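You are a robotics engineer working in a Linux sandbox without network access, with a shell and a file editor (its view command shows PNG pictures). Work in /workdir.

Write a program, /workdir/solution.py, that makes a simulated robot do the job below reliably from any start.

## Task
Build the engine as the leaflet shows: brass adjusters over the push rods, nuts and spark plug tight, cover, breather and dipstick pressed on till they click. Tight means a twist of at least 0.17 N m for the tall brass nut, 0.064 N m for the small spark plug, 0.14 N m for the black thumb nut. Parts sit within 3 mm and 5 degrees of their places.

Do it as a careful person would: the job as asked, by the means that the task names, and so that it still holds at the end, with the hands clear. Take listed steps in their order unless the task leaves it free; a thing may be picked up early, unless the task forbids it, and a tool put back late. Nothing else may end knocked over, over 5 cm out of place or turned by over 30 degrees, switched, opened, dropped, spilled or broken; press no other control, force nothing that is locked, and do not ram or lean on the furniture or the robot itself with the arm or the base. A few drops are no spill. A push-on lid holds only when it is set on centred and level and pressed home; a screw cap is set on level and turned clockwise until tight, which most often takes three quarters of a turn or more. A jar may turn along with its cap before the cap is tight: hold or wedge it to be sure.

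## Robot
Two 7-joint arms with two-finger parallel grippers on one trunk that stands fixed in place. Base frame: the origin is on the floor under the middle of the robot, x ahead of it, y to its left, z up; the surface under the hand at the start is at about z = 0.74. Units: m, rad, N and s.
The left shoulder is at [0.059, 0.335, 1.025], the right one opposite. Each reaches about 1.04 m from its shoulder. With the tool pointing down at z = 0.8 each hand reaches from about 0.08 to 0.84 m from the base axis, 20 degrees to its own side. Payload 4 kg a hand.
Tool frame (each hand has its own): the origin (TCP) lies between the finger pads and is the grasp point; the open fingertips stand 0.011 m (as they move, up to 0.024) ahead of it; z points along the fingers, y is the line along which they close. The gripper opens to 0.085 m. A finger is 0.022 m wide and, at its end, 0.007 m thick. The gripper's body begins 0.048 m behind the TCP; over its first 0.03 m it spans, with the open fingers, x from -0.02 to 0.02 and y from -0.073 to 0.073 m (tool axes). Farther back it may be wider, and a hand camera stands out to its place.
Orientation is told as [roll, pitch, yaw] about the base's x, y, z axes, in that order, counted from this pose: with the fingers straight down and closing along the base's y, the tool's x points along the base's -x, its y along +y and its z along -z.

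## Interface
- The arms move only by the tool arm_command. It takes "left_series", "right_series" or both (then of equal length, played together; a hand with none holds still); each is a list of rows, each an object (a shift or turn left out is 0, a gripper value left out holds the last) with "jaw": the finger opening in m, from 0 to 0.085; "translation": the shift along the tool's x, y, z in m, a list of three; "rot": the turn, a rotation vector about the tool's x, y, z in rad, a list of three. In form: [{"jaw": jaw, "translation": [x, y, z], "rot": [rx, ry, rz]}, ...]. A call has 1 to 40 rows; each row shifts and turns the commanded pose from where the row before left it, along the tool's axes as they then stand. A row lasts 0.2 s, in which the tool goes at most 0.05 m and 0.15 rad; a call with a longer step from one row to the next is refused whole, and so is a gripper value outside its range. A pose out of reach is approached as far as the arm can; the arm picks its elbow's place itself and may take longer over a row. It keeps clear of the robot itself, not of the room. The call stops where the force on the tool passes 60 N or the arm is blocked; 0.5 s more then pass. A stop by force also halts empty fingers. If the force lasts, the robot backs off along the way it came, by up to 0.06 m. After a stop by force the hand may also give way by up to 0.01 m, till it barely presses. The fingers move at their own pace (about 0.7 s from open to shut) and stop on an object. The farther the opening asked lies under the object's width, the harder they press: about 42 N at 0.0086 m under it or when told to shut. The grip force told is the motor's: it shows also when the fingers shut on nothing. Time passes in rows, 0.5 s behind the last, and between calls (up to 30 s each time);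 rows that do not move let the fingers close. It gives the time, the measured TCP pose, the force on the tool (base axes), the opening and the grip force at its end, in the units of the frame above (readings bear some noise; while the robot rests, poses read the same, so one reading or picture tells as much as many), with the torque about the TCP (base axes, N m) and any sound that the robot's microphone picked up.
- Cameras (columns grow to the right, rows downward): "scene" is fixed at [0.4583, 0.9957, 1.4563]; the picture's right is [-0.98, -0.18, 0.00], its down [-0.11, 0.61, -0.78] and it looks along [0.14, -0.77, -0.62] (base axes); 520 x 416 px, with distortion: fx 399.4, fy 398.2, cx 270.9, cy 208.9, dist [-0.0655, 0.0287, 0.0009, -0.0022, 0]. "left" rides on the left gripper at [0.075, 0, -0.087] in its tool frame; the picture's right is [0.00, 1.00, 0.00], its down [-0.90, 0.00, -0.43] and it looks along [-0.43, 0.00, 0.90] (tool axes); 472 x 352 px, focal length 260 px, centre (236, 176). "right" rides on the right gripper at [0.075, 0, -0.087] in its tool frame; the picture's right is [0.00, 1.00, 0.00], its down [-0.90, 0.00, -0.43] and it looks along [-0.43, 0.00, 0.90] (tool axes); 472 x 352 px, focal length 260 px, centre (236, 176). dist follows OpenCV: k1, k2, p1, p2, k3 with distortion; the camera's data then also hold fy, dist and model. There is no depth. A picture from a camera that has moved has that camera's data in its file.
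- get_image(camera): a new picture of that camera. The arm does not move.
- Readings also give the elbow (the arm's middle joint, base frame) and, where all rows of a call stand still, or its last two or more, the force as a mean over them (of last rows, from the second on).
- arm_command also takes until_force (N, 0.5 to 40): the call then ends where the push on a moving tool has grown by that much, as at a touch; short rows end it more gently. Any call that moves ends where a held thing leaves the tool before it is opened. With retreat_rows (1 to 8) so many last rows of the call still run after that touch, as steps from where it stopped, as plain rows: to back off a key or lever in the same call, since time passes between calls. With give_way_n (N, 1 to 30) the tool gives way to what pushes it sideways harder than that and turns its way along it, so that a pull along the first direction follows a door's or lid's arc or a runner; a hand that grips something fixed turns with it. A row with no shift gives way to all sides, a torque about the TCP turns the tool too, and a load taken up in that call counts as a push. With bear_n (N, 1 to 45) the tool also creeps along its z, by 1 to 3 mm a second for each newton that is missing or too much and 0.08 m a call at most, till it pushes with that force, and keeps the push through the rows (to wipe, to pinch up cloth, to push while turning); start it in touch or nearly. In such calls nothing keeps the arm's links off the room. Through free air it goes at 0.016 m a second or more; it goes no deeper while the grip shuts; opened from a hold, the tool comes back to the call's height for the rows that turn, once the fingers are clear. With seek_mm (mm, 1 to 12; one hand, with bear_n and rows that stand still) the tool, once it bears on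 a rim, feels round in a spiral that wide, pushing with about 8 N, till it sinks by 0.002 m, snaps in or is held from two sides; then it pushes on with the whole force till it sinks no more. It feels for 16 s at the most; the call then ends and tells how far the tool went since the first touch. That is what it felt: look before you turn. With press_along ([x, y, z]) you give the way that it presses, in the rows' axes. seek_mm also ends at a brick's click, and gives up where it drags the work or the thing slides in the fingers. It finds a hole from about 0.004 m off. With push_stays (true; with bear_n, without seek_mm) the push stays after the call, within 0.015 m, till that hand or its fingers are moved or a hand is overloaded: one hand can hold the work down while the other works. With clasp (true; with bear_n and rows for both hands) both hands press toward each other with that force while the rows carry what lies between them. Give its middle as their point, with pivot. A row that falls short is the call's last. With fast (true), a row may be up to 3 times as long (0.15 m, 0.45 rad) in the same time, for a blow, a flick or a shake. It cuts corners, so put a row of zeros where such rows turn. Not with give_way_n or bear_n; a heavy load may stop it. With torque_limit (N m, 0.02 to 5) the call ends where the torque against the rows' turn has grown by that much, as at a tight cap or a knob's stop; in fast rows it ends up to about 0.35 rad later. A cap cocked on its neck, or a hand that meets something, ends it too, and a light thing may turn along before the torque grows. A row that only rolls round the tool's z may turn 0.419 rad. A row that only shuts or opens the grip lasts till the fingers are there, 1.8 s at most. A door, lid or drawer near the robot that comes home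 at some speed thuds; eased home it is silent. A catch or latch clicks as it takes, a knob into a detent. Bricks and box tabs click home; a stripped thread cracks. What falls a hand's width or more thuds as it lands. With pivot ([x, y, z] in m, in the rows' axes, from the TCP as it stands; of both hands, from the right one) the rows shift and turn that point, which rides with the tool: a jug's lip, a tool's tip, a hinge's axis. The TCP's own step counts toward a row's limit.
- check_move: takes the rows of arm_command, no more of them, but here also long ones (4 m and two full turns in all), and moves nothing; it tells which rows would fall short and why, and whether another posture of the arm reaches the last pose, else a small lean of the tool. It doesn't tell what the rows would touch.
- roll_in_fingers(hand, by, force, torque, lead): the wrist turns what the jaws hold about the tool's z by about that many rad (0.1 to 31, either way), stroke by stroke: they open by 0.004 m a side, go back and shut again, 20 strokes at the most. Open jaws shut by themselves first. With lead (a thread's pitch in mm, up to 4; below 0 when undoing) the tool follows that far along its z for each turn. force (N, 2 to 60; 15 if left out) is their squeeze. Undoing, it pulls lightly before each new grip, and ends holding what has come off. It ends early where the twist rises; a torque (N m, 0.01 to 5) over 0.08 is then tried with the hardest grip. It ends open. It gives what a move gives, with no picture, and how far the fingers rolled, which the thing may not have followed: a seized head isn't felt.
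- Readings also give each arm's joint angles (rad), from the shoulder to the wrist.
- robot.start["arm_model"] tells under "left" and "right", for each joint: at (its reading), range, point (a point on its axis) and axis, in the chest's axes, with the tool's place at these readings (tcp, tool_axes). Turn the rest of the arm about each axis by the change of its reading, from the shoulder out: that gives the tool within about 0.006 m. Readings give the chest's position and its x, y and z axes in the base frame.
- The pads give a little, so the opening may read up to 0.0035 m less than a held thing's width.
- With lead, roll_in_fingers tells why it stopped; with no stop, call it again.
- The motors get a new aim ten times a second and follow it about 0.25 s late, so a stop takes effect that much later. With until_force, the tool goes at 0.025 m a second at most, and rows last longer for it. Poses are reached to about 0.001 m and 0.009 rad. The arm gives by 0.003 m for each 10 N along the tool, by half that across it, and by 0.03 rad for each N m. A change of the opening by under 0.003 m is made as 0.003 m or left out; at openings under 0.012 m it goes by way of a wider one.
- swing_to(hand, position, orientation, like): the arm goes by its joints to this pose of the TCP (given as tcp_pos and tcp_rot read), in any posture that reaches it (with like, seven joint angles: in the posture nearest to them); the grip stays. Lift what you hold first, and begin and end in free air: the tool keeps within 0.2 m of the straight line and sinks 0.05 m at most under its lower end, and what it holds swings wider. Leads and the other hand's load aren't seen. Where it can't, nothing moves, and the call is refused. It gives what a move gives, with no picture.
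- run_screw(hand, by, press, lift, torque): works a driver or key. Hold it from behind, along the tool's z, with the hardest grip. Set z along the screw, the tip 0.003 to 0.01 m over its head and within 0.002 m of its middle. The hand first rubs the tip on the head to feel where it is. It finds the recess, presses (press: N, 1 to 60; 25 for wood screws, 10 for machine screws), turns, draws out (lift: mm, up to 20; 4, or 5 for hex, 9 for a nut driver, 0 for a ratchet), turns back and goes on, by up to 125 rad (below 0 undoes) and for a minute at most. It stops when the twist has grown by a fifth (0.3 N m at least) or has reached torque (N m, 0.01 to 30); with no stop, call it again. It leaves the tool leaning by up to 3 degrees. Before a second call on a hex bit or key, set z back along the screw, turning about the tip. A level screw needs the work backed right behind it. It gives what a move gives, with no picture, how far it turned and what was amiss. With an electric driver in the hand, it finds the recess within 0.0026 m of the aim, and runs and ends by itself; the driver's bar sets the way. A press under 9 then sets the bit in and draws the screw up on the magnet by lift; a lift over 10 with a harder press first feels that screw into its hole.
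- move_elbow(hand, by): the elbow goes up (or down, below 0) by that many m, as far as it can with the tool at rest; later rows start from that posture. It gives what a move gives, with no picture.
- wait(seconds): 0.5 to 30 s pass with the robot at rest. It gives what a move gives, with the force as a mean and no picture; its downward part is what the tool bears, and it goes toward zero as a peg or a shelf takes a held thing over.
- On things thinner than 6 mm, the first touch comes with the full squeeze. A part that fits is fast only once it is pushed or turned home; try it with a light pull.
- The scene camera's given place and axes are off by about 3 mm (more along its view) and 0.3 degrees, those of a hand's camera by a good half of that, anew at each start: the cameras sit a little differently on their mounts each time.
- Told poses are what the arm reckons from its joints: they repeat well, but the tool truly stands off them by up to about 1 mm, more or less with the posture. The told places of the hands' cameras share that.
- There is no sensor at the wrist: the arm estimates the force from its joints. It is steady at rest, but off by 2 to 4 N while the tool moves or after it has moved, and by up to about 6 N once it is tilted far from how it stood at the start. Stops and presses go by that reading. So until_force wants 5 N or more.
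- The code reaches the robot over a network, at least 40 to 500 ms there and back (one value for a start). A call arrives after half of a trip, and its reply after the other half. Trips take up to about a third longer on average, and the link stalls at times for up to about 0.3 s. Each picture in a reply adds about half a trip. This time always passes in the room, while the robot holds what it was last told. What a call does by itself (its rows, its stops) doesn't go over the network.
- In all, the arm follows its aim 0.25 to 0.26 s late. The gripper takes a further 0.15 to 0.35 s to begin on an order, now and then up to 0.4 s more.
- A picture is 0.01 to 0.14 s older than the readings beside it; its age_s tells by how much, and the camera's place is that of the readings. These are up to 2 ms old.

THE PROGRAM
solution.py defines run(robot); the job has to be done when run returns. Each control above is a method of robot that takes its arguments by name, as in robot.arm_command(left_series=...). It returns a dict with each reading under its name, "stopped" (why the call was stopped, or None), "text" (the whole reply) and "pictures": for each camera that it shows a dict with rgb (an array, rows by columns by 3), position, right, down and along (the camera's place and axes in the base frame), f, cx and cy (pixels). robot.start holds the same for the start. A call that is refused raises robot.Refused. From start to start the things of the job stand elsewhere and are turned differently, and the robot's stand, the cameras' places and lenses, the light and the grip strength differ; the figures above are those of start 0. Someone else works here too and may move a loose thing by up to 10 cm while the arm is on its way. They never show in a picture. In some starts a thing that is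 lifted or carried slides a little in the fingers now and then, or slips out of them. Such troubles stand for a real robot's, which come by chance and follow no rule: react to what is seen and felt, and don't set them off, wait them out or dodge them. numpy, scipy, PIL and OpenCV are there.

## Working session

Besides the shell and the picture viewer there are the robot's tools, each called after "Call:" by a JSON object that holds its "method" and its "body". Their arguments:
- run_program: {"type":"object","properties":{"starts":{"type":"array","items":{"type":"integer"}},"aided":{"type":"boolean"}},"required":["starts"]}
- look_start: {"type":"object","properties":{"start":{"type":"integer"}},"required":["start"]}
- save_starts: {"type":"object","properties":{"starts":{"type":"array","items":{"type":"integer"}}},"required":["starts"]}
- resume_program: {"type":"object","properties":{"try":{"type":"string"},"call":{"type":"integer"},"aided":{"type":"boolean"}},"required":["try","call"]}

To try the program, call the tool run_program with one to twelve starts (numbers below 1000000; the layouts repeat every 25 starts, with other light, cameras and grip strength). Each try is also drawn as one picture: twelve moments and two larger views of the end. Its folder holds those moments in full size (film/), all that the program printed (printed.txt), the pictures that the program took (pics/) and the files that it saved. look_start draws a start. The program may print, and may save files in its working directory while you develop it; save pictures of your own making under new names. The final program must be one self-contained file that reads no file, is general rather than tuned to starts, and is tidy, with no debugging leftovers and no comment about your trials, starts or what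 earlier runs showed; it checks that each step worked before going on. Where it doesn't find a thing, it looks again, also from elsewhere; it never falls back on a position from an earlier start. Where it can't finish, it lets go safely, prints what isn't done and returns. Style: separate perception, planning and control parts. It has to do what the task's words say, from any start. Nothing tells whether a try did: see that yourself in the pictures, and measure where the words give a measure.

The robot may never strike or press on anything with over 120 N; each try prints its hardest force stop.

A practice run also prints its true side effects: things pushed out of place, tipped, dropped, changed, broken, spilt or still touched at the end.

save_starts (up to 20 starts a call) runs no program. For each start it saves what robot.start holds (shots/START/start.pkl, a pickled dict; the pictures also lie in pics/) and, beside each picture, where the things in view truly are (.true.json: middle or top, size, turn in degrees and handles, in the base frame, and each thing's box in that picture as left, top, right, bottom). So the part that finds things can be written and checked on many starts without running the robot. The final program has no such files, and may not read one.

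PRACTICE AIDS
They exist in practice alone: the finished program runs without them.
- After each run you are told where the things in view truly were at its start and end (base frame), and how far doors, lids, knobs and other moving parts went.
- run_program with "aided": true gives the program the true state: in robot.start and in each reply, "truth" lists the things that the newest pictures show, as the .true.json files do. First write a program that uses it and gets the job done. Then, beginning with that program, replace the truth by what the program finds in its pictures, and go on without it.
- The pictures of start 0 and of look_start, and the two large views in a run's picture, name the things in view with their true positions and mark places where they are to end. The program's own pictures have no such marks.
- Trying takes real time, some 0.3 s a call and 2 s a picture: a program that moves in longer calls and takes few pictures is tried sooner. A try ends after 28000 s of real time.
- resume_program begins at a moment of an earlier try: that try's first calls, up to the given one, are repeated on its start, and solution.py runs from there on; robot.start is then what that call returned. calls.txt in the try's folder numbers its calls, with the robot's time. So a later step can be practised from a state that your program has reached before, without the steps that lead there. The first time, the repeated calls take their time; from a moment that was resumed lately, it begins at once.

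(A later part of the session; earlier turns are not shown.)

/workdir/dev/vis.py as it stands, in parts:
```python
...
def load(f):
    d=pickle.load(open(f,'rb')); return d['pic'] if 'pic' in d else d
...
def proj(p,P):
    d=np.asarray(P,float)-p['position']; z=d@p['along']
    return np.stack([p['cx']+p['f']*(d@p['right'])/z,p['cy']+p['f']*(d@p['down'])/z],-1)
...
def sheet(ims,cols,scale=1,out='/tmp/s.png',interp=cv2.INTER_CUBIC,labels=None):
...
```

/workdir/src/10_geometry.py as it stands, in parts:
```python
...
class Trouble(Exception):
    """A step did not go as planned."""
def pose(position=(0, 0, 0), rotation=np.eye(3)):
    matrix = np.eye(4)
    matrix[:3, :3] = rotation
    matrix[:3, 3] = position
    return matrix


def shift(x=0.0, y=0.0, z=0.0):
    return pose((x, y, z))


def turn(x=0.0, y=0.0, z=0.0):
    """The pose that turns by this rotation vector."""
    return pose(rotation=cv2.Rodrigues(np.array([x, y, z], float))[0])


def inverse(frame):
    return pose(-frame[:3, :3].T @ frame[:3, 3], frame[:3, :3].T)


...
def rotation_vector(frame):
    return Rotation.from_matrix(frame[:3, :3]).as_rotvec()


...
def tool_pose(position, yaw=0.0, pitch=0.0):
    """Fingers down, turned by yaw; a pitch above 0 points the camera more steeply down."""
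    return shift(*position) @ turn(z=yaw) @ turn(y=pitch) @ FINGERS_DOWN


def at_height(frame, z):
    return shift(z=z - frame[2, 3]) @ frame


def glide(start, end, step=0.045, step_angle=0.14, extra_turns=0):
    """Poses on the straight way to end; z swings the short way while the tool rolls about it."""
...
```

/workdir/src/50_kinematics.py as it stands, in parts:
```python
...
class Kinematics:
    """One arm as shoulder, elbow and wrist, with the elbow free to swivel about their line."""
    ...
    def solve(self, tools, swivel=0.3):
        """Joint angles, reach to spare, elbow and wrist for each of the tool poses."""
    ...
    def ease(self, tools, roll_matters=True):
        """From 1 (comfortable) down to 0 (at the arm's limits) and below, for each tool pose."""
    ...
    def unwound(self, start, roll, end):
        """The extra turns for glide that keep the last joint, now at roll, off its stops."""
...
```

```bash
cd /workdir && cat > src/70_control.py <<'E'


# =============================================================================
# Control: one arm with its gripper and camera.
# =============================================================================

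class Hand:
    """Moves one tool through poses of the base frame and keeps its latest readings."""

    ROWS_PER_CALL = 40

    def __init__(self, robot, side):
        self.robot, self.side = robot, side
        self.kinematics = Kinematics(robot.start, side)
        self.read(robot.start)
        self.aim = self.pose.copy()
        self.jaw = self.opening

    def read(self, reply):
        def reading(name):
            return np.array(reply[f"{self.side}_{name}"], float)
        self.reply = reply
        facing = Rotation.from_euler("xyz", reading("tcp_rot")).as_matrix()
        self.pose = pose(reading("tcp_pos"), facing) @ FINGERS_DOWN
        self.force = reading("contact_force")
        self.opening = float(reading("grip_width"))
        self.joints = reading("joint angles")
        self.elbow = reading("elbow")
        return reply

    def call(self, control, **arguments):
        """One of the robot's own skills; it leaves the aim where the tool then stands."""
        reply = self.read(getattr(self.robot, control)(hand=self.side, **arguments))
        self.aim = self.pose.copy()
        return reply

    def rows(self, poses, jaw=None):
        rows, last = [], self.aim
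        for target in poses:
            step = inverse(last) @ target
            rows.append({"translation": step[:3, 3].tolist(), "rot": rotation_vector(step).tolist()})
            last = target
        if jaw is not None:
            rows[0]["jaw"] = self.jaw = float(np.clip(jaw, 0, 0.085))
        return rows

    def send(self, poses, jaw=None, **options):
        """One call through these poses. True if it ran to its end and the tool followed."""
        series = {f"{self.side}_series": self.rows(poses, jaw)}
        self.read(self.robot.arm_command(**series, **options))
        distance, angle = gap(poses[-1], self.pose)
        followed = not self.reply["stopped"] and distance < 3 * MM and angle < 0.03
        self.aim = poses[-1].copy() if followed else self.pose.copy()
        return followed

    def follow(self, poses, jaw=None):
        """Goes through free air along these poses and comes to rest at the last."""
        poses = list(poses) + [poses[-1]]
        calls = math.ceil(len(poses) / self.ROWS_PER_CALL)
        for part in np.array_split(np.array(poses), calls):
            if not self.send(list(part), jaw):
                distance, angle = gap(part[-1], self.pose)
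                if self.reply["stopped"] or distance > 15 * MM or angle > 0.1:
                    raise Trouble(f"the {self.side} arm fell short: {self.reply['stopped']}")
                self.send(glide(self.aim, part[-1]) + [part[-1]])
            jaw = None

    def move(self, *targets, jaw=None, step=0.045):
        """Straight from target to target, rolling the way that the wrist allows."""
        poses, last, roll = [], self.aim, self.joints[6]
        for target in targets:
            turns = self.kinematics.unwound(last, roll, target)
            leg = glide(last, target, step, extra_turns=turns)
            rolls = np.unwrap(self.kinematics.solve([last] + leg)[0][:, 6])
            poses, last, roll = poses + leg, target, roll + rolls[-1] - rolls[0]
        self.follow(poses, jaw)

    def trim(self, target, tolerance=0.4 * MM, tries=3):
        """Works off the small error that is left after a move."""
        for _ in range(tries):
            distance, angle = gap(self.pose, target)
            if distance < tolerance and angle < 0.006:
                break
            error = inverse(self.pose) @ target
            goal = self.aim @ pose(0.8 * error[:3, 3]) @ turn(*0.8 * rotation_vector(error))
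            self.send(glide(self.aim, goal) + [goal])
        self.aim = target.copy() if gap(self.pose, target)[0] < 2 * tolerance else self.pose.copy()

    def grip(self, jaw):
        aim = self.aim
        self.send([aim], jaw)
        return self.opening
E
cat > dev/build.sh <<'E'
#!/bin/bash
cd /workdir; cat src/*.py "$@" > solution.py; python3 -c "import ast;ast.parse(open('solution.py').read())"
E
chmod +x dev/build.sh
cat > dev/util.py <<'E'

import pickle
CAM={'left':np.array([.0739,.0002,-.0884]),'right':np.array([.0754,.0013,-.087])}
CAMA=np.array([-.4303,0,.9027])
def lookpose(h,t,d,yaw,pitch):
    T=tool_pose((0,0,0),yaw*DEG,pitch*DEG)
    return shift(*(np.array(t)-T[:3,:3]@(CAMA*d+CAM[h.side])))@T
def snap(h,name,side=None):
    o=h.robot.get_image(camera=side or h.side); h.read(o); p=o['pictures'][side or h.side]
    pickle.dump({'pic':p,'T':h.pose,'w':h.opening,'truth':o.get('truth'),'o':{k:v for k,v in o.items() if k not in('pictures','arm_model')}},open(name+'.pkl','wb')); return p
def st(h,tag=''):
    o=h.reply
    extra=[l for l in o['text'].split('\n') if not l.startswith(('left_','right_','chest','t:'))]
    print(tag,h.side[0],(h.pose[:3,3]*1e3).round(1),'F',h.force,'w %.1f'%(h.opening*1e3),'g',o[h.side+'_grasp_force'],'t',o['t'],'|',o['stopped'],extra)
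def hop(h,T,z=.97,**k):
    h.move(at_height(h.aim,max(z,h.aim[2,3])),at_height(T,max(z,T[2,3])),T,**k)
E
cat > dev/ex3.py <<'E'
def run(robot):
    L=Hand(robot,'left'); R=Hand(robot,'right')
    R.move(tool_pose([.4,-.35,1.1],-90*DEG))
    for name,t,views in [('head',[.385,.512,.785],[(180,15,.19),(90,-35,.19),(270,-20,.19),(40,-45,.19)]),('barrel',[.387,.252,.79],[(180,15,.19),(90,-40,.19)]),('gask',[.696,.338,.753],[(90,10,.2),(0,-45,.2)]),('gask2',[.702,.474,.753],[(0,10,.2)])]:
        for k,(yaw,pitch,d) in enumerate(views):
            hop(L,lookpose(L,t,d,yaw,pitch)); st(L,name); print(L.joints); snap(L,f'{name}_{k}')
    print(robot.check_move(left_series=[{'translation':[-.5,0,0]},{'translation':[0,0,-.1]}]))
    hop(L,tool_pose([.4,.35,1.05],90*DEG))
    T=tool_pose([.42,-.1,1.0],-90*DEG); R.move(T)
    L.move(lookpose(L,[.42,-.1,1.03],.27,-90,-60)) if False else None
    for k,(yaw,jaw) in enumerate([(-90,.085),(-180,.085),(-90,.03),(-90,0.),(-270,.012)]):
        R.move(tool_pose([.42,-.1,1.0],yaw*DEG),jaw=jaw); R.grip(jaw); st(R)
        if k==0: L.move(lookpose(L,[.42,-.1,1.04],.30,270,-55)); st(L); print(L.joints)
        snap(R,f'grip_{k}','left'); snap(R,f'own_{k}')
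E
dev/build.sh dev/util.py dev/ex3.py
```

```text
(no output)
```

Call:
{"method": "run_program", "body": {"starts": [0]}}

```text
start 0: the program crashed; ended at 10 s after 3 calls; force stops 0; side effects: none; picture: runs/005_start0/film.png
truly, at the start (base frame, m): cam follower middle [0.645, -0.145, 0.754], turned 8.0 degrees; push rod middle [0.7, -0.241, 0.791], turned -90.0 degrees; push rod middle [0.7, -0.283, 0.791], turned -90.0 degrees; yellow base gasket middle [0.696, 0.338, 0.753], turned -87.0 degrees; cylinder barrel middle [0.387, 0.252, 0.768], turned 81.0 degrees; copper head gasket middle [0.702, 0.474, 0.753], turned -94.0 degrees; finned cylinder head middle [0.385, 0.512, 0.774], turned 133.0 degrees; rocker assembly middle [0.574, -0.331, 0.756], turned -54.0 degrees; tall brass nut middle [0.588, -0.218, 0.751], turned 94.0 degrees; tall brass nut middle [0.744, -0.042, 0.751], turned -145.0 degrees; tall brass nut middle [0.636, -0.405, 0.751], turned -138.0 degrees; tall brass nut middle [0.738, 0.092, 0.751], turned -175.0 degrees; small spark plug middle [0.7, -0.199, 0.78], turned -90.0 degrees; black thumb nut middle [0.715, 0.002, 0.747], turned -7.0 degrees; red rocker cover middle [0.836, -0.054, 0.762], turned 60.0 degrees; blue breather middle [0.414, -0.179, 0.754], turned -19.0 degrees
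truly, at the end (base frame, m): cam follower middle [0.645, -0.145, 0.754], turned 8.0 degrees; push rod middle [0.7, -0.241, 0.791], turned -90.0 degrees; push rod middle [0.7, -0.283, 0.791], turned -90.0 degrees; yellow base gasket middle [0.696, 0.338, 0.753], turned -87.0 degrees; cylinder barrel middle [0.387, 0.252, 0.768], turned 81.0 degrees; copper head gasket middle [0.702, 0.474, 0.753], turned -94.0 degrees; finned cylinder head middle [0.385, 0.512, 0.774], turned 133.0 degrees; rocker assembly middle [0.574, -0.331, 0.756], turned -54.0 degrees; tall brass nut middle [0.588, -0.218, 0.751], turned 94.0 degrees; tall brass nut middle [0.744, -0.042, 0.751], turned -145.0 degrees; tall brass nut middle [0.636, -0.405, 0.751], turned -138.0 degrees; tall brass nut middle [0.738, 0.092, 0.751], turned -175.0 degrees; small spark plug middle [0.7, -0.199, 0.78], turned -90.0 degrees; black thumb nut middle [0.715, 0.002, 0.747], turned -7.0 degrees; red rocker cover middle [0.836, -0.054, 0.762], turned 60.0 degrees; blue breather middle [0.414, -0.179, 0.754], turned -19.0 degrees
head l [370.1 512.2 867. ] F [1.3 1.1 0.4] w 85.1 g 0.1 t 9.5 | None ["left joints allow a turn about the tool's z of: [3.665, -4.887]"]
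[-0.707  0.29  -0.038  2.267 -0.393  0.405  1.018]
Traceback (most recent call last):
  File "solution.py", line 288, in run
    hop(L,lookpose(L,t,d,yaw,pitch)); st(L,name); print(L.joints); snap(L,f'{name}_{k}')
                                                                   ~~~~^^^^^^^^^^^^^^^^^
  File "solution.py", line 275, in snap
    o=h.robot.get_image(camera=side or h.side); h.read(o); p=o['pictures'][side or h.side]
                                                ~~~~~~^^^
  File "solution.py", line 197, in read
    facing = Rotation.from_euler("xyz", reading("tcp_rot")).as_matrix()
                                        ~~~~~~~^^^^^^^^^^^
  File "solution.py", line 195, in reading
    return np.array(reply[f"{self.side}_{name}"], float)
                    ~~~~~^^^^^^^^^^^^^^^^^^^^^^^
KeyError: 'left_tcp_rot'
```

```bash
cd /workdir && sed -i 's/o=h.robot.get_image(camera=side or h.side); h.read(o); p=/o=h.robot.get_image(camera=side or h.side); p=/' dev/util.py && sed -i "s/^def run(robot):/def run(robot):\n    print({k:v for k,v in robot.get_image(camera='left').items() if k!='pictures'})/" dev/ex3.py && dev/build.sh dev/util.py dev/ex3.py
```

```text
(no output)
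```

Call:
{"method": "run_program", "body": {"starts": [0]}}

```text
start 0: the program crashed; ended at 31 s after 9 calls; force stops 0; side effects: none; picture: runs/006_start0/film.png
truly, at the start (base frame, m): cam follower middle [0.645, -0.145, 0.754], turned 8.0 degrees; push rod middle [0.7, -0.241, 0.791], turned -90.0 degrees; push rod middle [0.7, -0.283, 0.791], turned -90.0 degrees; yellow base gasket middle [0.696, 0.338, 0.753], turned -87.0 degrees; cylinder barrel middle [0.387, 0.252, 0.768], turned 81.0 degrees; copper head gasket middle [0.702, 0.474, 0.753], turned -94.0 degrees; finned cylinder head middle [0.385, 0.512, 0.774], turned 133.0 degrees; rocker assembly middle [0.574, -0.331, 0.756], turned -54.0 degrees; tall brass nut middle [0.588, -0.218, 0.751], turned 94.0 degrees; tall brass nut middle [0.744, -0.042, 0.751], turned -145.0 degrees; tall brass nut middle [0.636, -0.405, 0.751], turned -138.0 degrees; tall brass nut middle [0.738, 0.092, 0.751], turned -175.0 degrees; small spark plug middle [0.7, -0.199, 0.78], turned -90.0 degrees; black thumb nut middle [0.715, 0.002, 0.747], turned -7.0 degrees; red rocker cover middle [0.836, -0.054, 0.762], turned 60.0 degrees; blue breather middle [0.414, -0.179, 0.754], turned -19.0 degrees
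truly, at the end (base frame, m): cam follower middle [0.645, -0.145, 0.754], turned 8.0 degrees; push rod middle [0.7, -0.241, 0.791], turned -90.0 degrees; push rod middle [0.7, -0.283, 0.791], turned -90.0 degrees; yellow base gasket middle [0.696, 0.338, 0.753], turned -87.0 degrees; cylinder barrel middle [0.387, 0.252, 0.768], turned 81.0 degrees; copper head gasket middle [0.702, 0.474, 0.753], turned -94.0 degrees; finned cylinder head middle [0.385, 0.512, 0.774], turned 133.0 degrees; rocker assembly middle [0.574, -0.331, 0.756], turned -54.0 degrees; tall brass nut middle [0.588, -0.218, 0.751], turned 94.0 degrees; tall brass nut middle [0.744, -0.042, 0.751], turned -145.0 degrees; tall brass nut middle [0.636, -0.405, 0.751], turned -138.0 degrees; tall brass nut middle [0.738, 0.092, 0.751], turned -175.0 degrees; small spark plug middle [0.7, -0.199, 0.78], turned -90.0 degrees; black thumb nut middle [0.715, 0.002, 0.747], turned -7.0 degrees; red rocker cover middle [0.836, -0.054, 0.762], turned 60.0 degrees; blue breather middle [0.414, -0.179, 0.754], turned -19.0 degrees
{'stopped': None, 'text': 'taken', 'taken': ''}
head l [370.8 512.4 867. ] F [0.6 0.7 1.1] w 85.1 g 0.1 t 9.7 | None ["left joints allow a turn about the tool's z of: [3.665, -4.887]"]
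[-0.703  0.291 -0.033  2.265 -0.398  0.408  1.025]
head l [384.5 457.8 848. ] F [ 0.2 -2.3  1.7] w 85.1 g 0.0 t 14.7 | None ["left joints allow a turn about the tool's z of: [2.793, -5.934]"]
[-0.044  0.532 -0.251  2.22   1.044  0.873  0.501]
head l [383.9 548.1 859.8] F [-0.6  0.5  0.3] w 85.1 g 0.0 t 21.8 | None ["left joints allow a turn about the tool's z of: [5.061, -3.316]"]
[-0.661  0.597  0.192  1.77  -0.391  1.086 -0.501]
Traceback (most recent call last):
  File "solution.py", line 289, in run
    hop(L,lookpose(L,t,d,yaw,pitch)); st(L,name); print(L.joints); snap(L,f'{name}_{k}')
    ~~~^^^^^^^^^^^^^^^^^^^^^^^^^^^^^
  File "solution.py", line 282, in hop
    h.move(at_height(h.aim,max(z,h.aim[2,3])),at_height(T,max(z,T[2,3])),T,**k)
    ~~~~~~^^^^^^^^^^^^^^^^^^^^^^^^^^^^^^^^^^^^^^^^^^^^^^^^^^^^^^^^^^^^^^^^^^^^^
  File "solution.py", line 250, in move
    self.follow(poses, jaw)
    ~~~~~~~~~~~^^^^^^^^^^^^
  File "solution.py", line 238, in follow
    raise Trouble(f"the {self.side} arm fell short: {self.reply['stopped']}")
<run_path>.Trouble: the left arm fell short: None
```

```bash
cd /workdir && sed -i 's/,(40,-45,.19)\]/,(200,-45,.19)]/' dev/ex3.py && sed -i '/robot.get_image(camera=.left.).items/d; s/; print(L.joints); snap/; snap/' dev/ex3.py && dev/build.sh dev/util.py dev/ex3.py
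```

```text
(no output)
```

Call:
{"method": "run_program", "body": {"starts": [0]}}

```text
start 0: the program crashed; ended at 25 s after 8 calls; force stops 0; side effects: none; picture: runs/007_start0/film.png
truly, at the start (base frame, m): cam follower middle [0.645, -0.145, 0.754], turned 8.0 degrees; push rod middle [0.7, -0.241, 0.791], turned -90.0 degrees; push rod middle [0.7, -0.283, 0.791], turned -90.0 degrees; yellow base gasket middle [0.696, 0.338, 0.753], turned -87.0 degrees; cylinder barrel middle [0.387, 0.252, 0.768], turned 81.0 degrees; copper head gasket middle [0.702, 0.474, 0.753], turned -94.0 degrees; finned cylinder head middle [0.385, 0.512, 0.774], turned 133.0 degrees; rocker assembly middle [0.574, -0.331, 0.756], turned -54.0 degrees; tall brass nut middle [0.588, -0.218, 0.751], turned 94.0 degrees; tall brass nut middle [0.744, -0.042, 0.751], turned -145.0 degrees; tall brass nut middle [0.636, -0.405, 0.751], turned -138.0 degrees; tall brass nut middle [0.738, 0.092, 0.751], turned -175.0 degrees; small spark plug middle [0.7, -0.199, 0.78], turned -90.0 degrees; black thumb nut middle [0.715, 0.002, 0.747], turned -7.0 degrees; red rocker cover middle [0.836, -0.054, 0.762], turned 60.0 degrees; blue breather middle [0.414, -0.179, 0.754], turned -19.0 degrees
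truly, at the end (base frame, m): push rod middle [0.7, -0.241, 0.791], turned -90.0 degrees; push rod middle [0.7, -0.283, 0.791], turned -90.0 degrees; yellow base gasket middle [0.696, 0.338, 0.753], turned -87.0 degrees; cylinder barrel middle [0.387, 0.252, 0.768], turned 81.0 degrees; copper head gasket middle [0.702, 0.474, 0.753], turned -94.0 degrees; finned cylinder head middle [0.385, 0.512, 0.774], turned 133.0 degrees; rocker assembly middle [0.574, -0.331, 0.756], turned -54.0 degrees; tall brass nut middle [0.588, -0.218, 0.751], turned 94.0 degrees; tall brass nut middle [0.636, -0.405, 0.751], turned -138.0 degrees; blue breather middle [0.414, -0.179, 0.754], turned -19.0 degrees
head l [370.3 512.5 866.7] F [1.1 1.5 0.4] w 85.1 g 0.1 t 9.5 | None ["left joints allow a turn about the tool's z of: [3.665, -4.887]"]
head l [384.5 457.6 847.8] F [-0.6 -1.7  2. ] w 85.1 g 0.0 t 14.4 | None ["left joints allow a turn about the tool's z of: [2.793, -5.934]"]
head l [383.9 548.7 860.4] F [-0.1  0.   1.4] w 85.1 g 0.1 t 21.6 | None ["left joints allow a turn about the tool's z of: [5.061, -3.316]"]
Traceback (most recent call last):
  File "solution.py", line 288, in run
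    hop(L,lookpose(L,t,d,yaw,pitch)); st(L,name); snap(L,f'{name}_{k}')
    ~~~^^^^^^^^^^^^^^^^^^^^^^^^^^^^^
  File "solution.py", line 282, in hop
    h.move(at_height(h.aim,max(z,h.aim[2,3])),at_height(T,max(z,T[2,3])),T,**k)
    ~~~~~~^^^^^^^^^^^^^^^^^^^^^^^^^^^^^^^^^^^^^^^^^^^^^^^^^^^^^^^^^^^^^^^^^^^^^
  File "solution.py", line 250, in move
    self.follow(poses, jaw)
    ~~~~~~~~~~~^^^^^^^^^^^^
  File "solution.py", line 238, in follow
    raise Trouble(f"the {self.side} arm fell short: {self.reply['stopped']}")
<run_path>.Trouble: the left arm fell short: None
```

```bash
cd /workdir && cat > /tmp/b.py <<'E'
import pickle
exec(open('solution.py').read())
s=pickle.load(open('shots/0/start.pkl','rb'))
class Rb: start=s
L=Hand(Rb,'left'); R=Hand(Rb,'right')
for t,views in [([.385,.512,.785],[(270,-20,.19),(200,-45,.19),(40,-45,.19),(130,-45,.19)]),([.387,.252,.79],[(180,15,.19),(90,-40,.19)]),([.696,.338,.753],[(90,10,.2),(0,-45,.2),(20,-45,.2)]),([.702,.474,.753],[(0,10,.2)]),([.42,-.1,1.04],[(270,-55,.3)])]:
    for y,p,d in views:
        T=lookpose(L,t,d,y,p); print(t,y,p,T[:3,3].round(2),L.kinematics.solve(T)[0].round(2),L.kinematics.ease([T,at_height(T,.97)]).round(2))
E
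python3 /tmp/b.py; cat runs/007_start0/calls.txt
```

```text
[0.385, 0.512, 0.785] 270 -20 [0.38 0.55 0.86] [[-1.11  0.64 -0.49  1.76  0.02  1.02 -0.91]] [1. 1.]
[0.385, 0.512, 0.785] 200 -45 [0.45 0.53 0.84] [[-0.57  1.14 -0.33  0.96  0.28  1.87 -0.08]] [ 0.58 -0.75]
[0.385, 0.512, 0.785] 40 -45 [0.34 0.47 0.84] [[-0.29  0.68 -0.47  2.85  2.33  1.22 -0.04]] [-1.4  -0.85]
[0.385, 0.512, 0.785] 130 -45 [0.43 0.46 0.84] [[-0.17  0.88 -0.39  1.63  0.76  1.46  0.28]] [1. 1.]
[0.387, 0.252, 0.79] 180 15 [0.37 0.25 0.87] [[-0.5   0.31 -1.    2.39  0.88  0.49 -1.22]] [0.12 0.76]
[0.387, 0.252, 0.79] 90 -40 [0.39 0.19 0.85] [[ 0.52  0.77 -0.43  1.77  0.71  1.37  0.23]] [1. 1.]
[0.696, 0.338, 0.753] 90 10 [0.7  0.34 0.85] [[-0.24  0.99 -0.35  0.97  0.13  1.22  1.57]] [1. 1.]
[0.696, 0.338, 0.753] 0 -45 [0.62 0.34 0.81] [[-0.34  0.78 -0.43  2.21  2.81  0.64  0.5 ]] [-0.76 -0.08]
[0.696, 0.338, 0.753] 20 -45 [0.63 0.31 0.81] [[-0.05  0.8  -0.42  2.11  2.18  0.8   0.57]] [0.28 1.  ]
[0.702, 0.474, 0.753] 0 10 [0.71 0.47 0.85] [[-0.25  1.26 -0.31  0.33  0.32  1.74 -2.99]] [-0.28 -0.74]
[0.42, -0.1, 1.04] 270 -55 [0.42 0.08 1.1 ] [[-0.73  0.31 -0.92  1.89 -0.83  1.07 -1.29]] [1. 1.]
1 3.2 s arm_command
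2 9.5 s arm_command
3 9.7 s get_image
4 14.4 s arm_command
5 14.6 s get_image
6 21.6 s arm_command
7 21.8 s get_image
8 25.1 s arm_command
```

```bash
cd /workdir && sed -i 's/,(200,-45,.19)\]/,(130,-45,.19)]/; s/(0,-45,.2)/(40,-45,.2)/; s/\[(0,10,.2)\]/[(60,0,.2)]/' dev/ex3.py && dev/build.sh dev/util.py dev/ex3.py
```

```text
(no output)
```

Call:
{"method": "run_program", "body": {"starts": [0]}}

```text
start 0: the program ran to its end; ended at 85 s after 45 calls; force stops 0; side effects: none; picture: runs/008_start0/film.png
truly, at the start (base frame, m): cam follower middle [0.645, -0.145, 0.754], turned 8.0 degrees; push rod middle [0.7, -0.241, 0.791], turned -90.0 degrees; push rod middle [0.7, -0.283, 0.791], turned -90.0 degrees; yellow base gasket middle [0.696, 0.338, 0.753], turned -87.0 degrees; cylinder barrel middle [0.387, 0.252, 0.768], turned 81.0 degrees; copper head gasket middle [0.702, 0.474, 0.753], turned -94.0 degrees; finned cylinder head middle [0.385, 0.512, 0.774], turned 133.0 degrees; rocker assembly middle [0.574, -0.331, 0.756], turned -54.0 degrees; tall brass nut middle [0.588, -0.218, 0.751], turned 94.0 degrees; tall brass nut middle [0.744, -0.042, 0.751], turned -145.0 degrees; tall brass nut middle [0.636, -0.405, 0.751], turned -138.0 degrees; tall brass nut middle [0.738, 0.092, 0.751], turned -175.0 degrees; small spark plug middle [0.7, -0.199, 0.78], turned -90.0 degrees; black thumb nut middle [0.715, 0.002, 0.747], turned -7.0 degrees; red rocker cover middle [0.836, -0.054, 0.762], turned 60.0 degrees; blue breather middle [0.414, -0.179, 0.754], turned -19.0 degrees
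truly, at the end (base frame, m): cam follower middle [0.645, -0.145, 0.754], turned 8.0 degrees; push rod middle [0.7, -0.241, 0.791], turned -90.0 degrees; cam follower middle [0.632, -0.007, 0.76], turned -44.0 degrees; push rod middle [0.7, -0.283, 0.791], turned -90.0 degrees; yellow base gasket middle [0.696, 0.338, 0.753], turned -87.0 degrees; cylinder barrel middle [0.387, 0.252, 0.768], turned 81.0 degrees; copper head gasket middle [0.702, 0.474, 0.753], turned -94.0 degrees; finned cylinder head middle [0.385, 0.512, 0.774], turned 133.0 degrees; rocker assembly middle [0.574, -0.331, 0.756], turned -54.0 degrees; tall brass nut middle [0.588, -0.218, 0.751], turned 94.0 degrees; tall brass nut middle [0.744, -0.042, 0.751], turned -145.0 degrees; tall brass nut middle [0.636, -0.405, 0.751], turned -138.0 degrees; tall brass nut middle [0.738, 0.092, 0.751], turned -175.0 degrees; small spark plug middle [0.7, -0.199, 0.78], turned -90.0 degrees; black thumb nut middle [0.715, 0.002, 0.747], turned -7.0 degrees; red rocker cover middle [0.836, -0.054, 0.762], turned 60.0 degrees
.1 0.8] w 85.1 g 0.1 t 9.5 | None ["left joints allow a turn about the tool's z of: [3.665, -4.887]"]
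head l [385.  458.2 847.9] F [-0.7 -2.3  1.9] w 85.1 g 0.0 t 14.5 | None ["left joints allow a turn about the tool's z of: [2.793, -5.934]"]
head l [384.2 548.1 860.1] F [ 0.2 -0.2  0.5] w 85.1 g 0.0 t 21.6 | None ["left joints allow a turn about the tool's z of: [5.061, -3.316]"]
head l [425.9 463.4 837.1] F [ 1.9 -3.1  3.7] w 85.1 g 0.1 t 27.7 | None ["left joints allow a turn about the tool's z of: [3.142, -5.061]"]
barrel l [372.7 252.3 872.3] F [0.4 2.1 0.5] w 85.1 g 0.1 t 32.1 | None ["left joints allow a turn about the tool's z of: [4.712, -4.189]"]
barrel l [386.7 192.7 848.3] F [ 0.7 -1.6  2.2] w 85.1 g 0.1 t 37.3 | None ["left joints allow a turn about the tool's z of: [3.316, -5.236]"]
gask l [696.4 342.1 845.1] F [0.3 0.4 1.4] w 85.1 g 0.1 t 41.2 | None ["left joints allow a turn about the tool's z of: [1.92, -5.061]"]
gask l [639.1 292.7 812.5] F [-2.1  6.5 13.4] w 85.1 g 0.1 t 46.8 | None ["left joints allow a turn about the tool's z of: [2.269, -3.665]"]
gask2 l [695.9 462.9 844.9] F [ 0.8 -0.1  1.7] w 85.1 g 0.0 t 52.0 | None ["left joints allow a turn about the tool's z of: [1.047, -5.585]"]
{'stopped': None, 'text': 'left hand would fall short: row 1, 2 (row 1: joint 4 at its end (1 is at the shoulder); short by 0.392 m and 0.0 rad; no clear posture reaches the last pose from here)', 'left hand would fall short': 'row 1, 2 (row 1: joint 4 at its end (1 is at the shoulder); short by 0.392 m and 0.0 rad; no clear posture reaches the last pose from here)', 'pictures': {}}
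 r [ 420.1 -100.   999.9] F [ 0.3 -0.5  0. ] w 85.1 g 0.1 t 60.0 | None ["right joints allow a turn about the tool's z of: [4.189, -3.142]"]
 l [ 418.3   82.  1099. ] F [1.4 2.9 1.2] w 85.1 g 0.0 t 65.6 | None ["left joints allow a turn about the tool's z of: [6.283, -1.92]"]
[-0.457  0.255 -0.543  1.878 -0.92   1.171 -1.203]
 r [ 420.5  -99.6 1000.3] F [1.4 1.5 1. ] w 85.1 g 0.0 t 70.3 | None ["right joints allow a turn about the tool's z of: [2.618, -4.712]"]
 r [ 420.1  -99.5 1000.3] F [-0.7  0.   0.7] w 30.0 g 0.1 t 75.0 | None ["right joints allow a turn about the tool's z of: [4.189, -3.142]"]
 r [ 420.1  -99.5 1000.3] F [-0.7 -0.2  0.8] w 0.0 g 31.6 t 78.0 | None ["right joints allow a turn about the tool's z of: [4.189, -3.142]"]
 r [420.2 -99.9 999.8] F [ 0.9  0.8 -1.2] w 11.8 g 0.0 t 84.9 | None ["right joints allow a turn about the tool's z of: [1.047, -6.283]"]
```

```bash
cd /workdir; cat > /tmp/a.py <<'E'
import sys; sys.path.insert(0,'/workdir/dev')
from vis import *
r='runs/008_start0/'
sheet([load(r+f'{n}.pkl')['rgb'][50:290,116:356] for n in 'head_0 head_1 head_2 head_3 barrel_0 barrel_1 gask_0 gask_1 gask2_0'.split()],3,2.4,'/tmp/s1.png')
sheet([load(r+f'{n}.pkl')['rgb'][60:352,100:372][::-1,::-1] for n in 'grip_0 grip_1 grip_2 grip_4'.split()]+[load(r+f'{n}.pkl')['rgb'][60:352,100:372] for n in 'own_2 own_4'.split()],3,2,'/tmp/s2.png')
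E
python3 /tmp/a.py
```

```text
(no output)
```

View /tmp/s1.png

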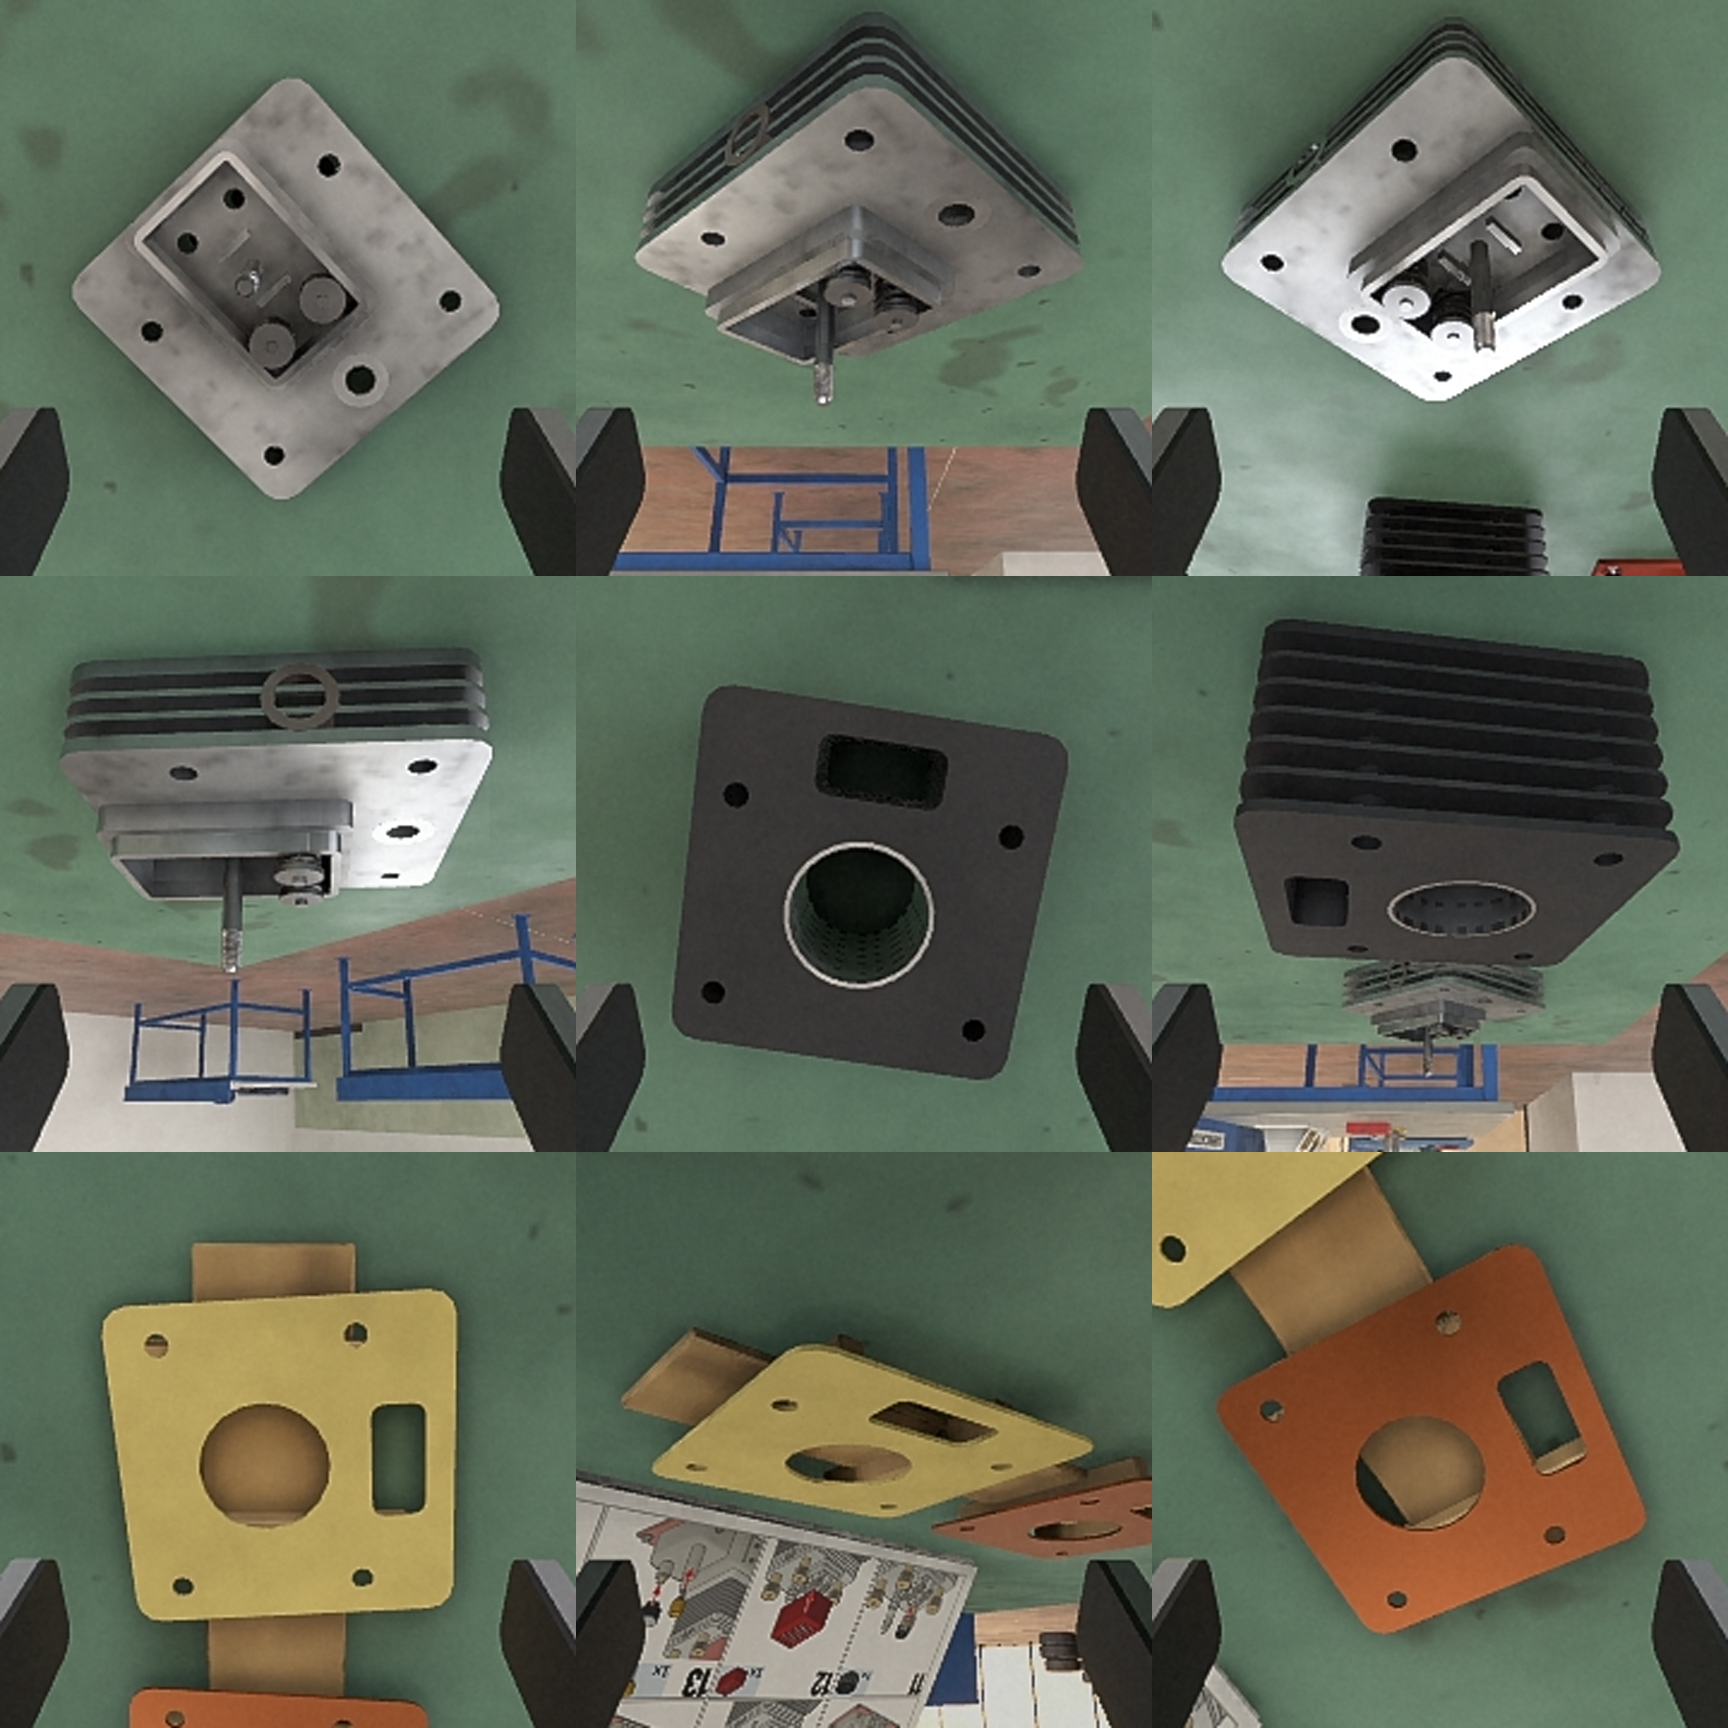

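View /tmp/s2.png

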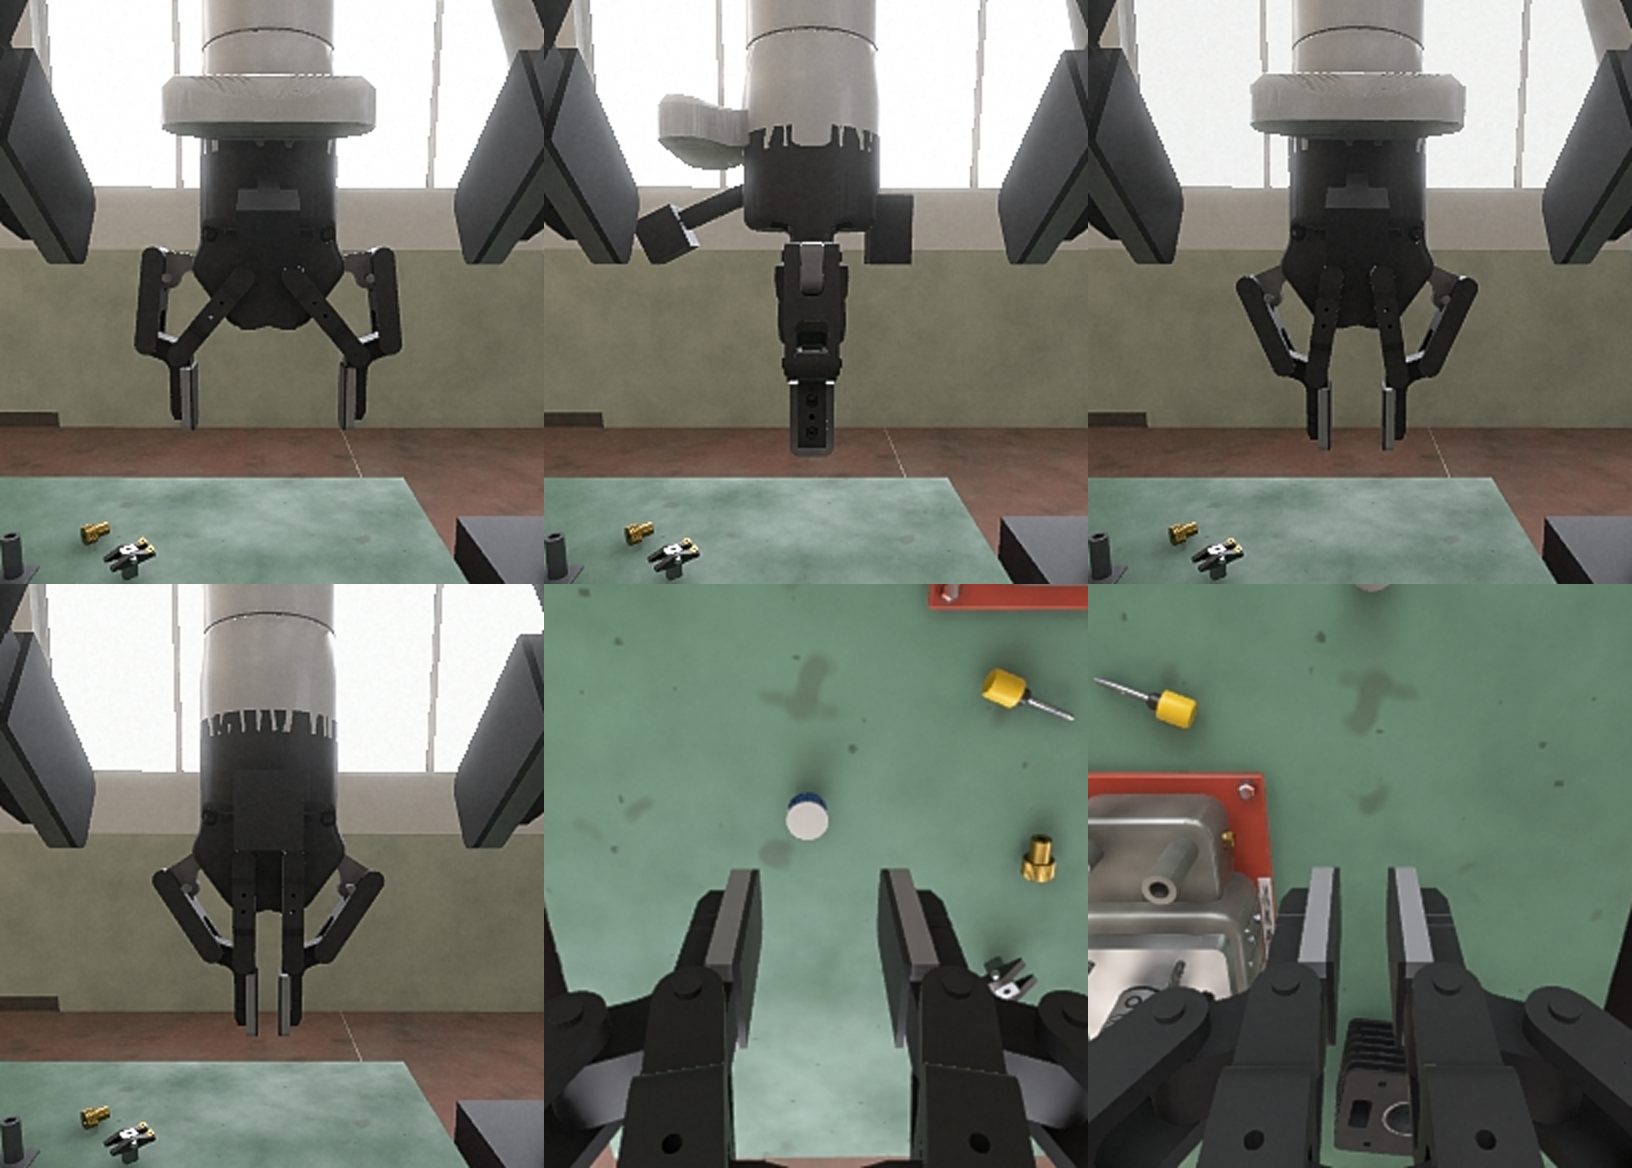

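```bash
cd /workdir; cat >> dev/vis.py <<'E'
def plane(p,o,ex,ey,xr,yr,res=.00025,grid=.01,gain=1.):
    """view of plane o+x*ex+y*ey; x to the right, y up; grid labels in mm"""
    xs=np.arange(xr[0],xr[1],res); ys=np.arange(yr[1],yr[0],-res)
    X,Y=np.meshgrid(xs,ys)
    uv=proj(p,np.array(o)+X[...,None]*np.array(ex)+Y[...,None]*np.array(ey)).astype(np.float32)
    im=cv2.remap(p['rgb'],uv[...,0],uv[...,1],cv2.INTER_CUBIC)
    if gain!=1: im=(255*(im/255.)**(1/gain)).astype(np.uint8)
    if grid:
        for k in np.arange(np.ceil(xr[0]/grid),xr[1]/grid):
            i=int(round((k*grid-xr[0])/res))
            if i<im.shape[1]:
                im[::4,i]=(0,255,255) if k else (255,0,255); cv2.putText(im,'%d'%round(k*grid*1e3),(i+1,im.shape[0]-3),0,.33,(255,255,0),1,cv2.LINE_AA)
        for k in np.arange(np.ceil(yr[0]/grid),yr[1]/grid):
            i=int(round((yr[1]-k*grid)/res))
            if i<im.shape[0]:
                im[i,::4]=(0,255,255) if k else (255,0,255); cv2.putText(im,'%d'%round(k*grid*1e3),(1,i-1),0,.33,(255,255,0),1,cv2.LINE_AA)
    return im
E
cat > /tmp/a.py <<'E'
import sys; sys.path.insert(0,'/workdir/dev')
from vis import *
r='runs/008_start0/'
ims=[plane(load(r+f'grip_{k}.pkl'),[.42,-.1,1.],[1,0,0],[0,0,1],(-.11,.11),(-.04,.2),.0004,gain=1.8) for k in (0,1,2)]
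sheet(ims,3,1,'/tmp/s1.png')
def top(n,c,z,yaw,h=.058,g=1):
    a=np.radians(yaw); return plane(load(r+n+'.pkl'),[c[0],c[1],z],[np.cos(a),np.sin(a),0],[-np.sin(a),np.cos(a),0],(-h,h),(-h,h),.0002,gain=g)
def side(n,c,yaw,ex,off):
    a=np.radians(yaw); X=np.array([np.cos(a),np.sin(a),0]);Y=np.array([-np.sin(a),np.cos(a),0])
    return plane(load(r+n+'.pkl'),np.array([c[0],c[1],.74])+X*off,Y,[0,0,1],(-.058,.058),(-.02,.096),.0002)
sheet([top('gask_0',(.696,.338),.7535,-87),top('barrel_0',(.387,.252),.796,81,g=1.5),top('head_0',(.385,.512),.766,133),top('head_0',(.385,.512),.781,133),side('head_3',(.385,.512),133,0,0),side('head_3',(.385,.512),133,0,-.021)],3,1,'/tmp/s2.png')
E
python3 /tmp/a.py
```

```text
(no output)
```

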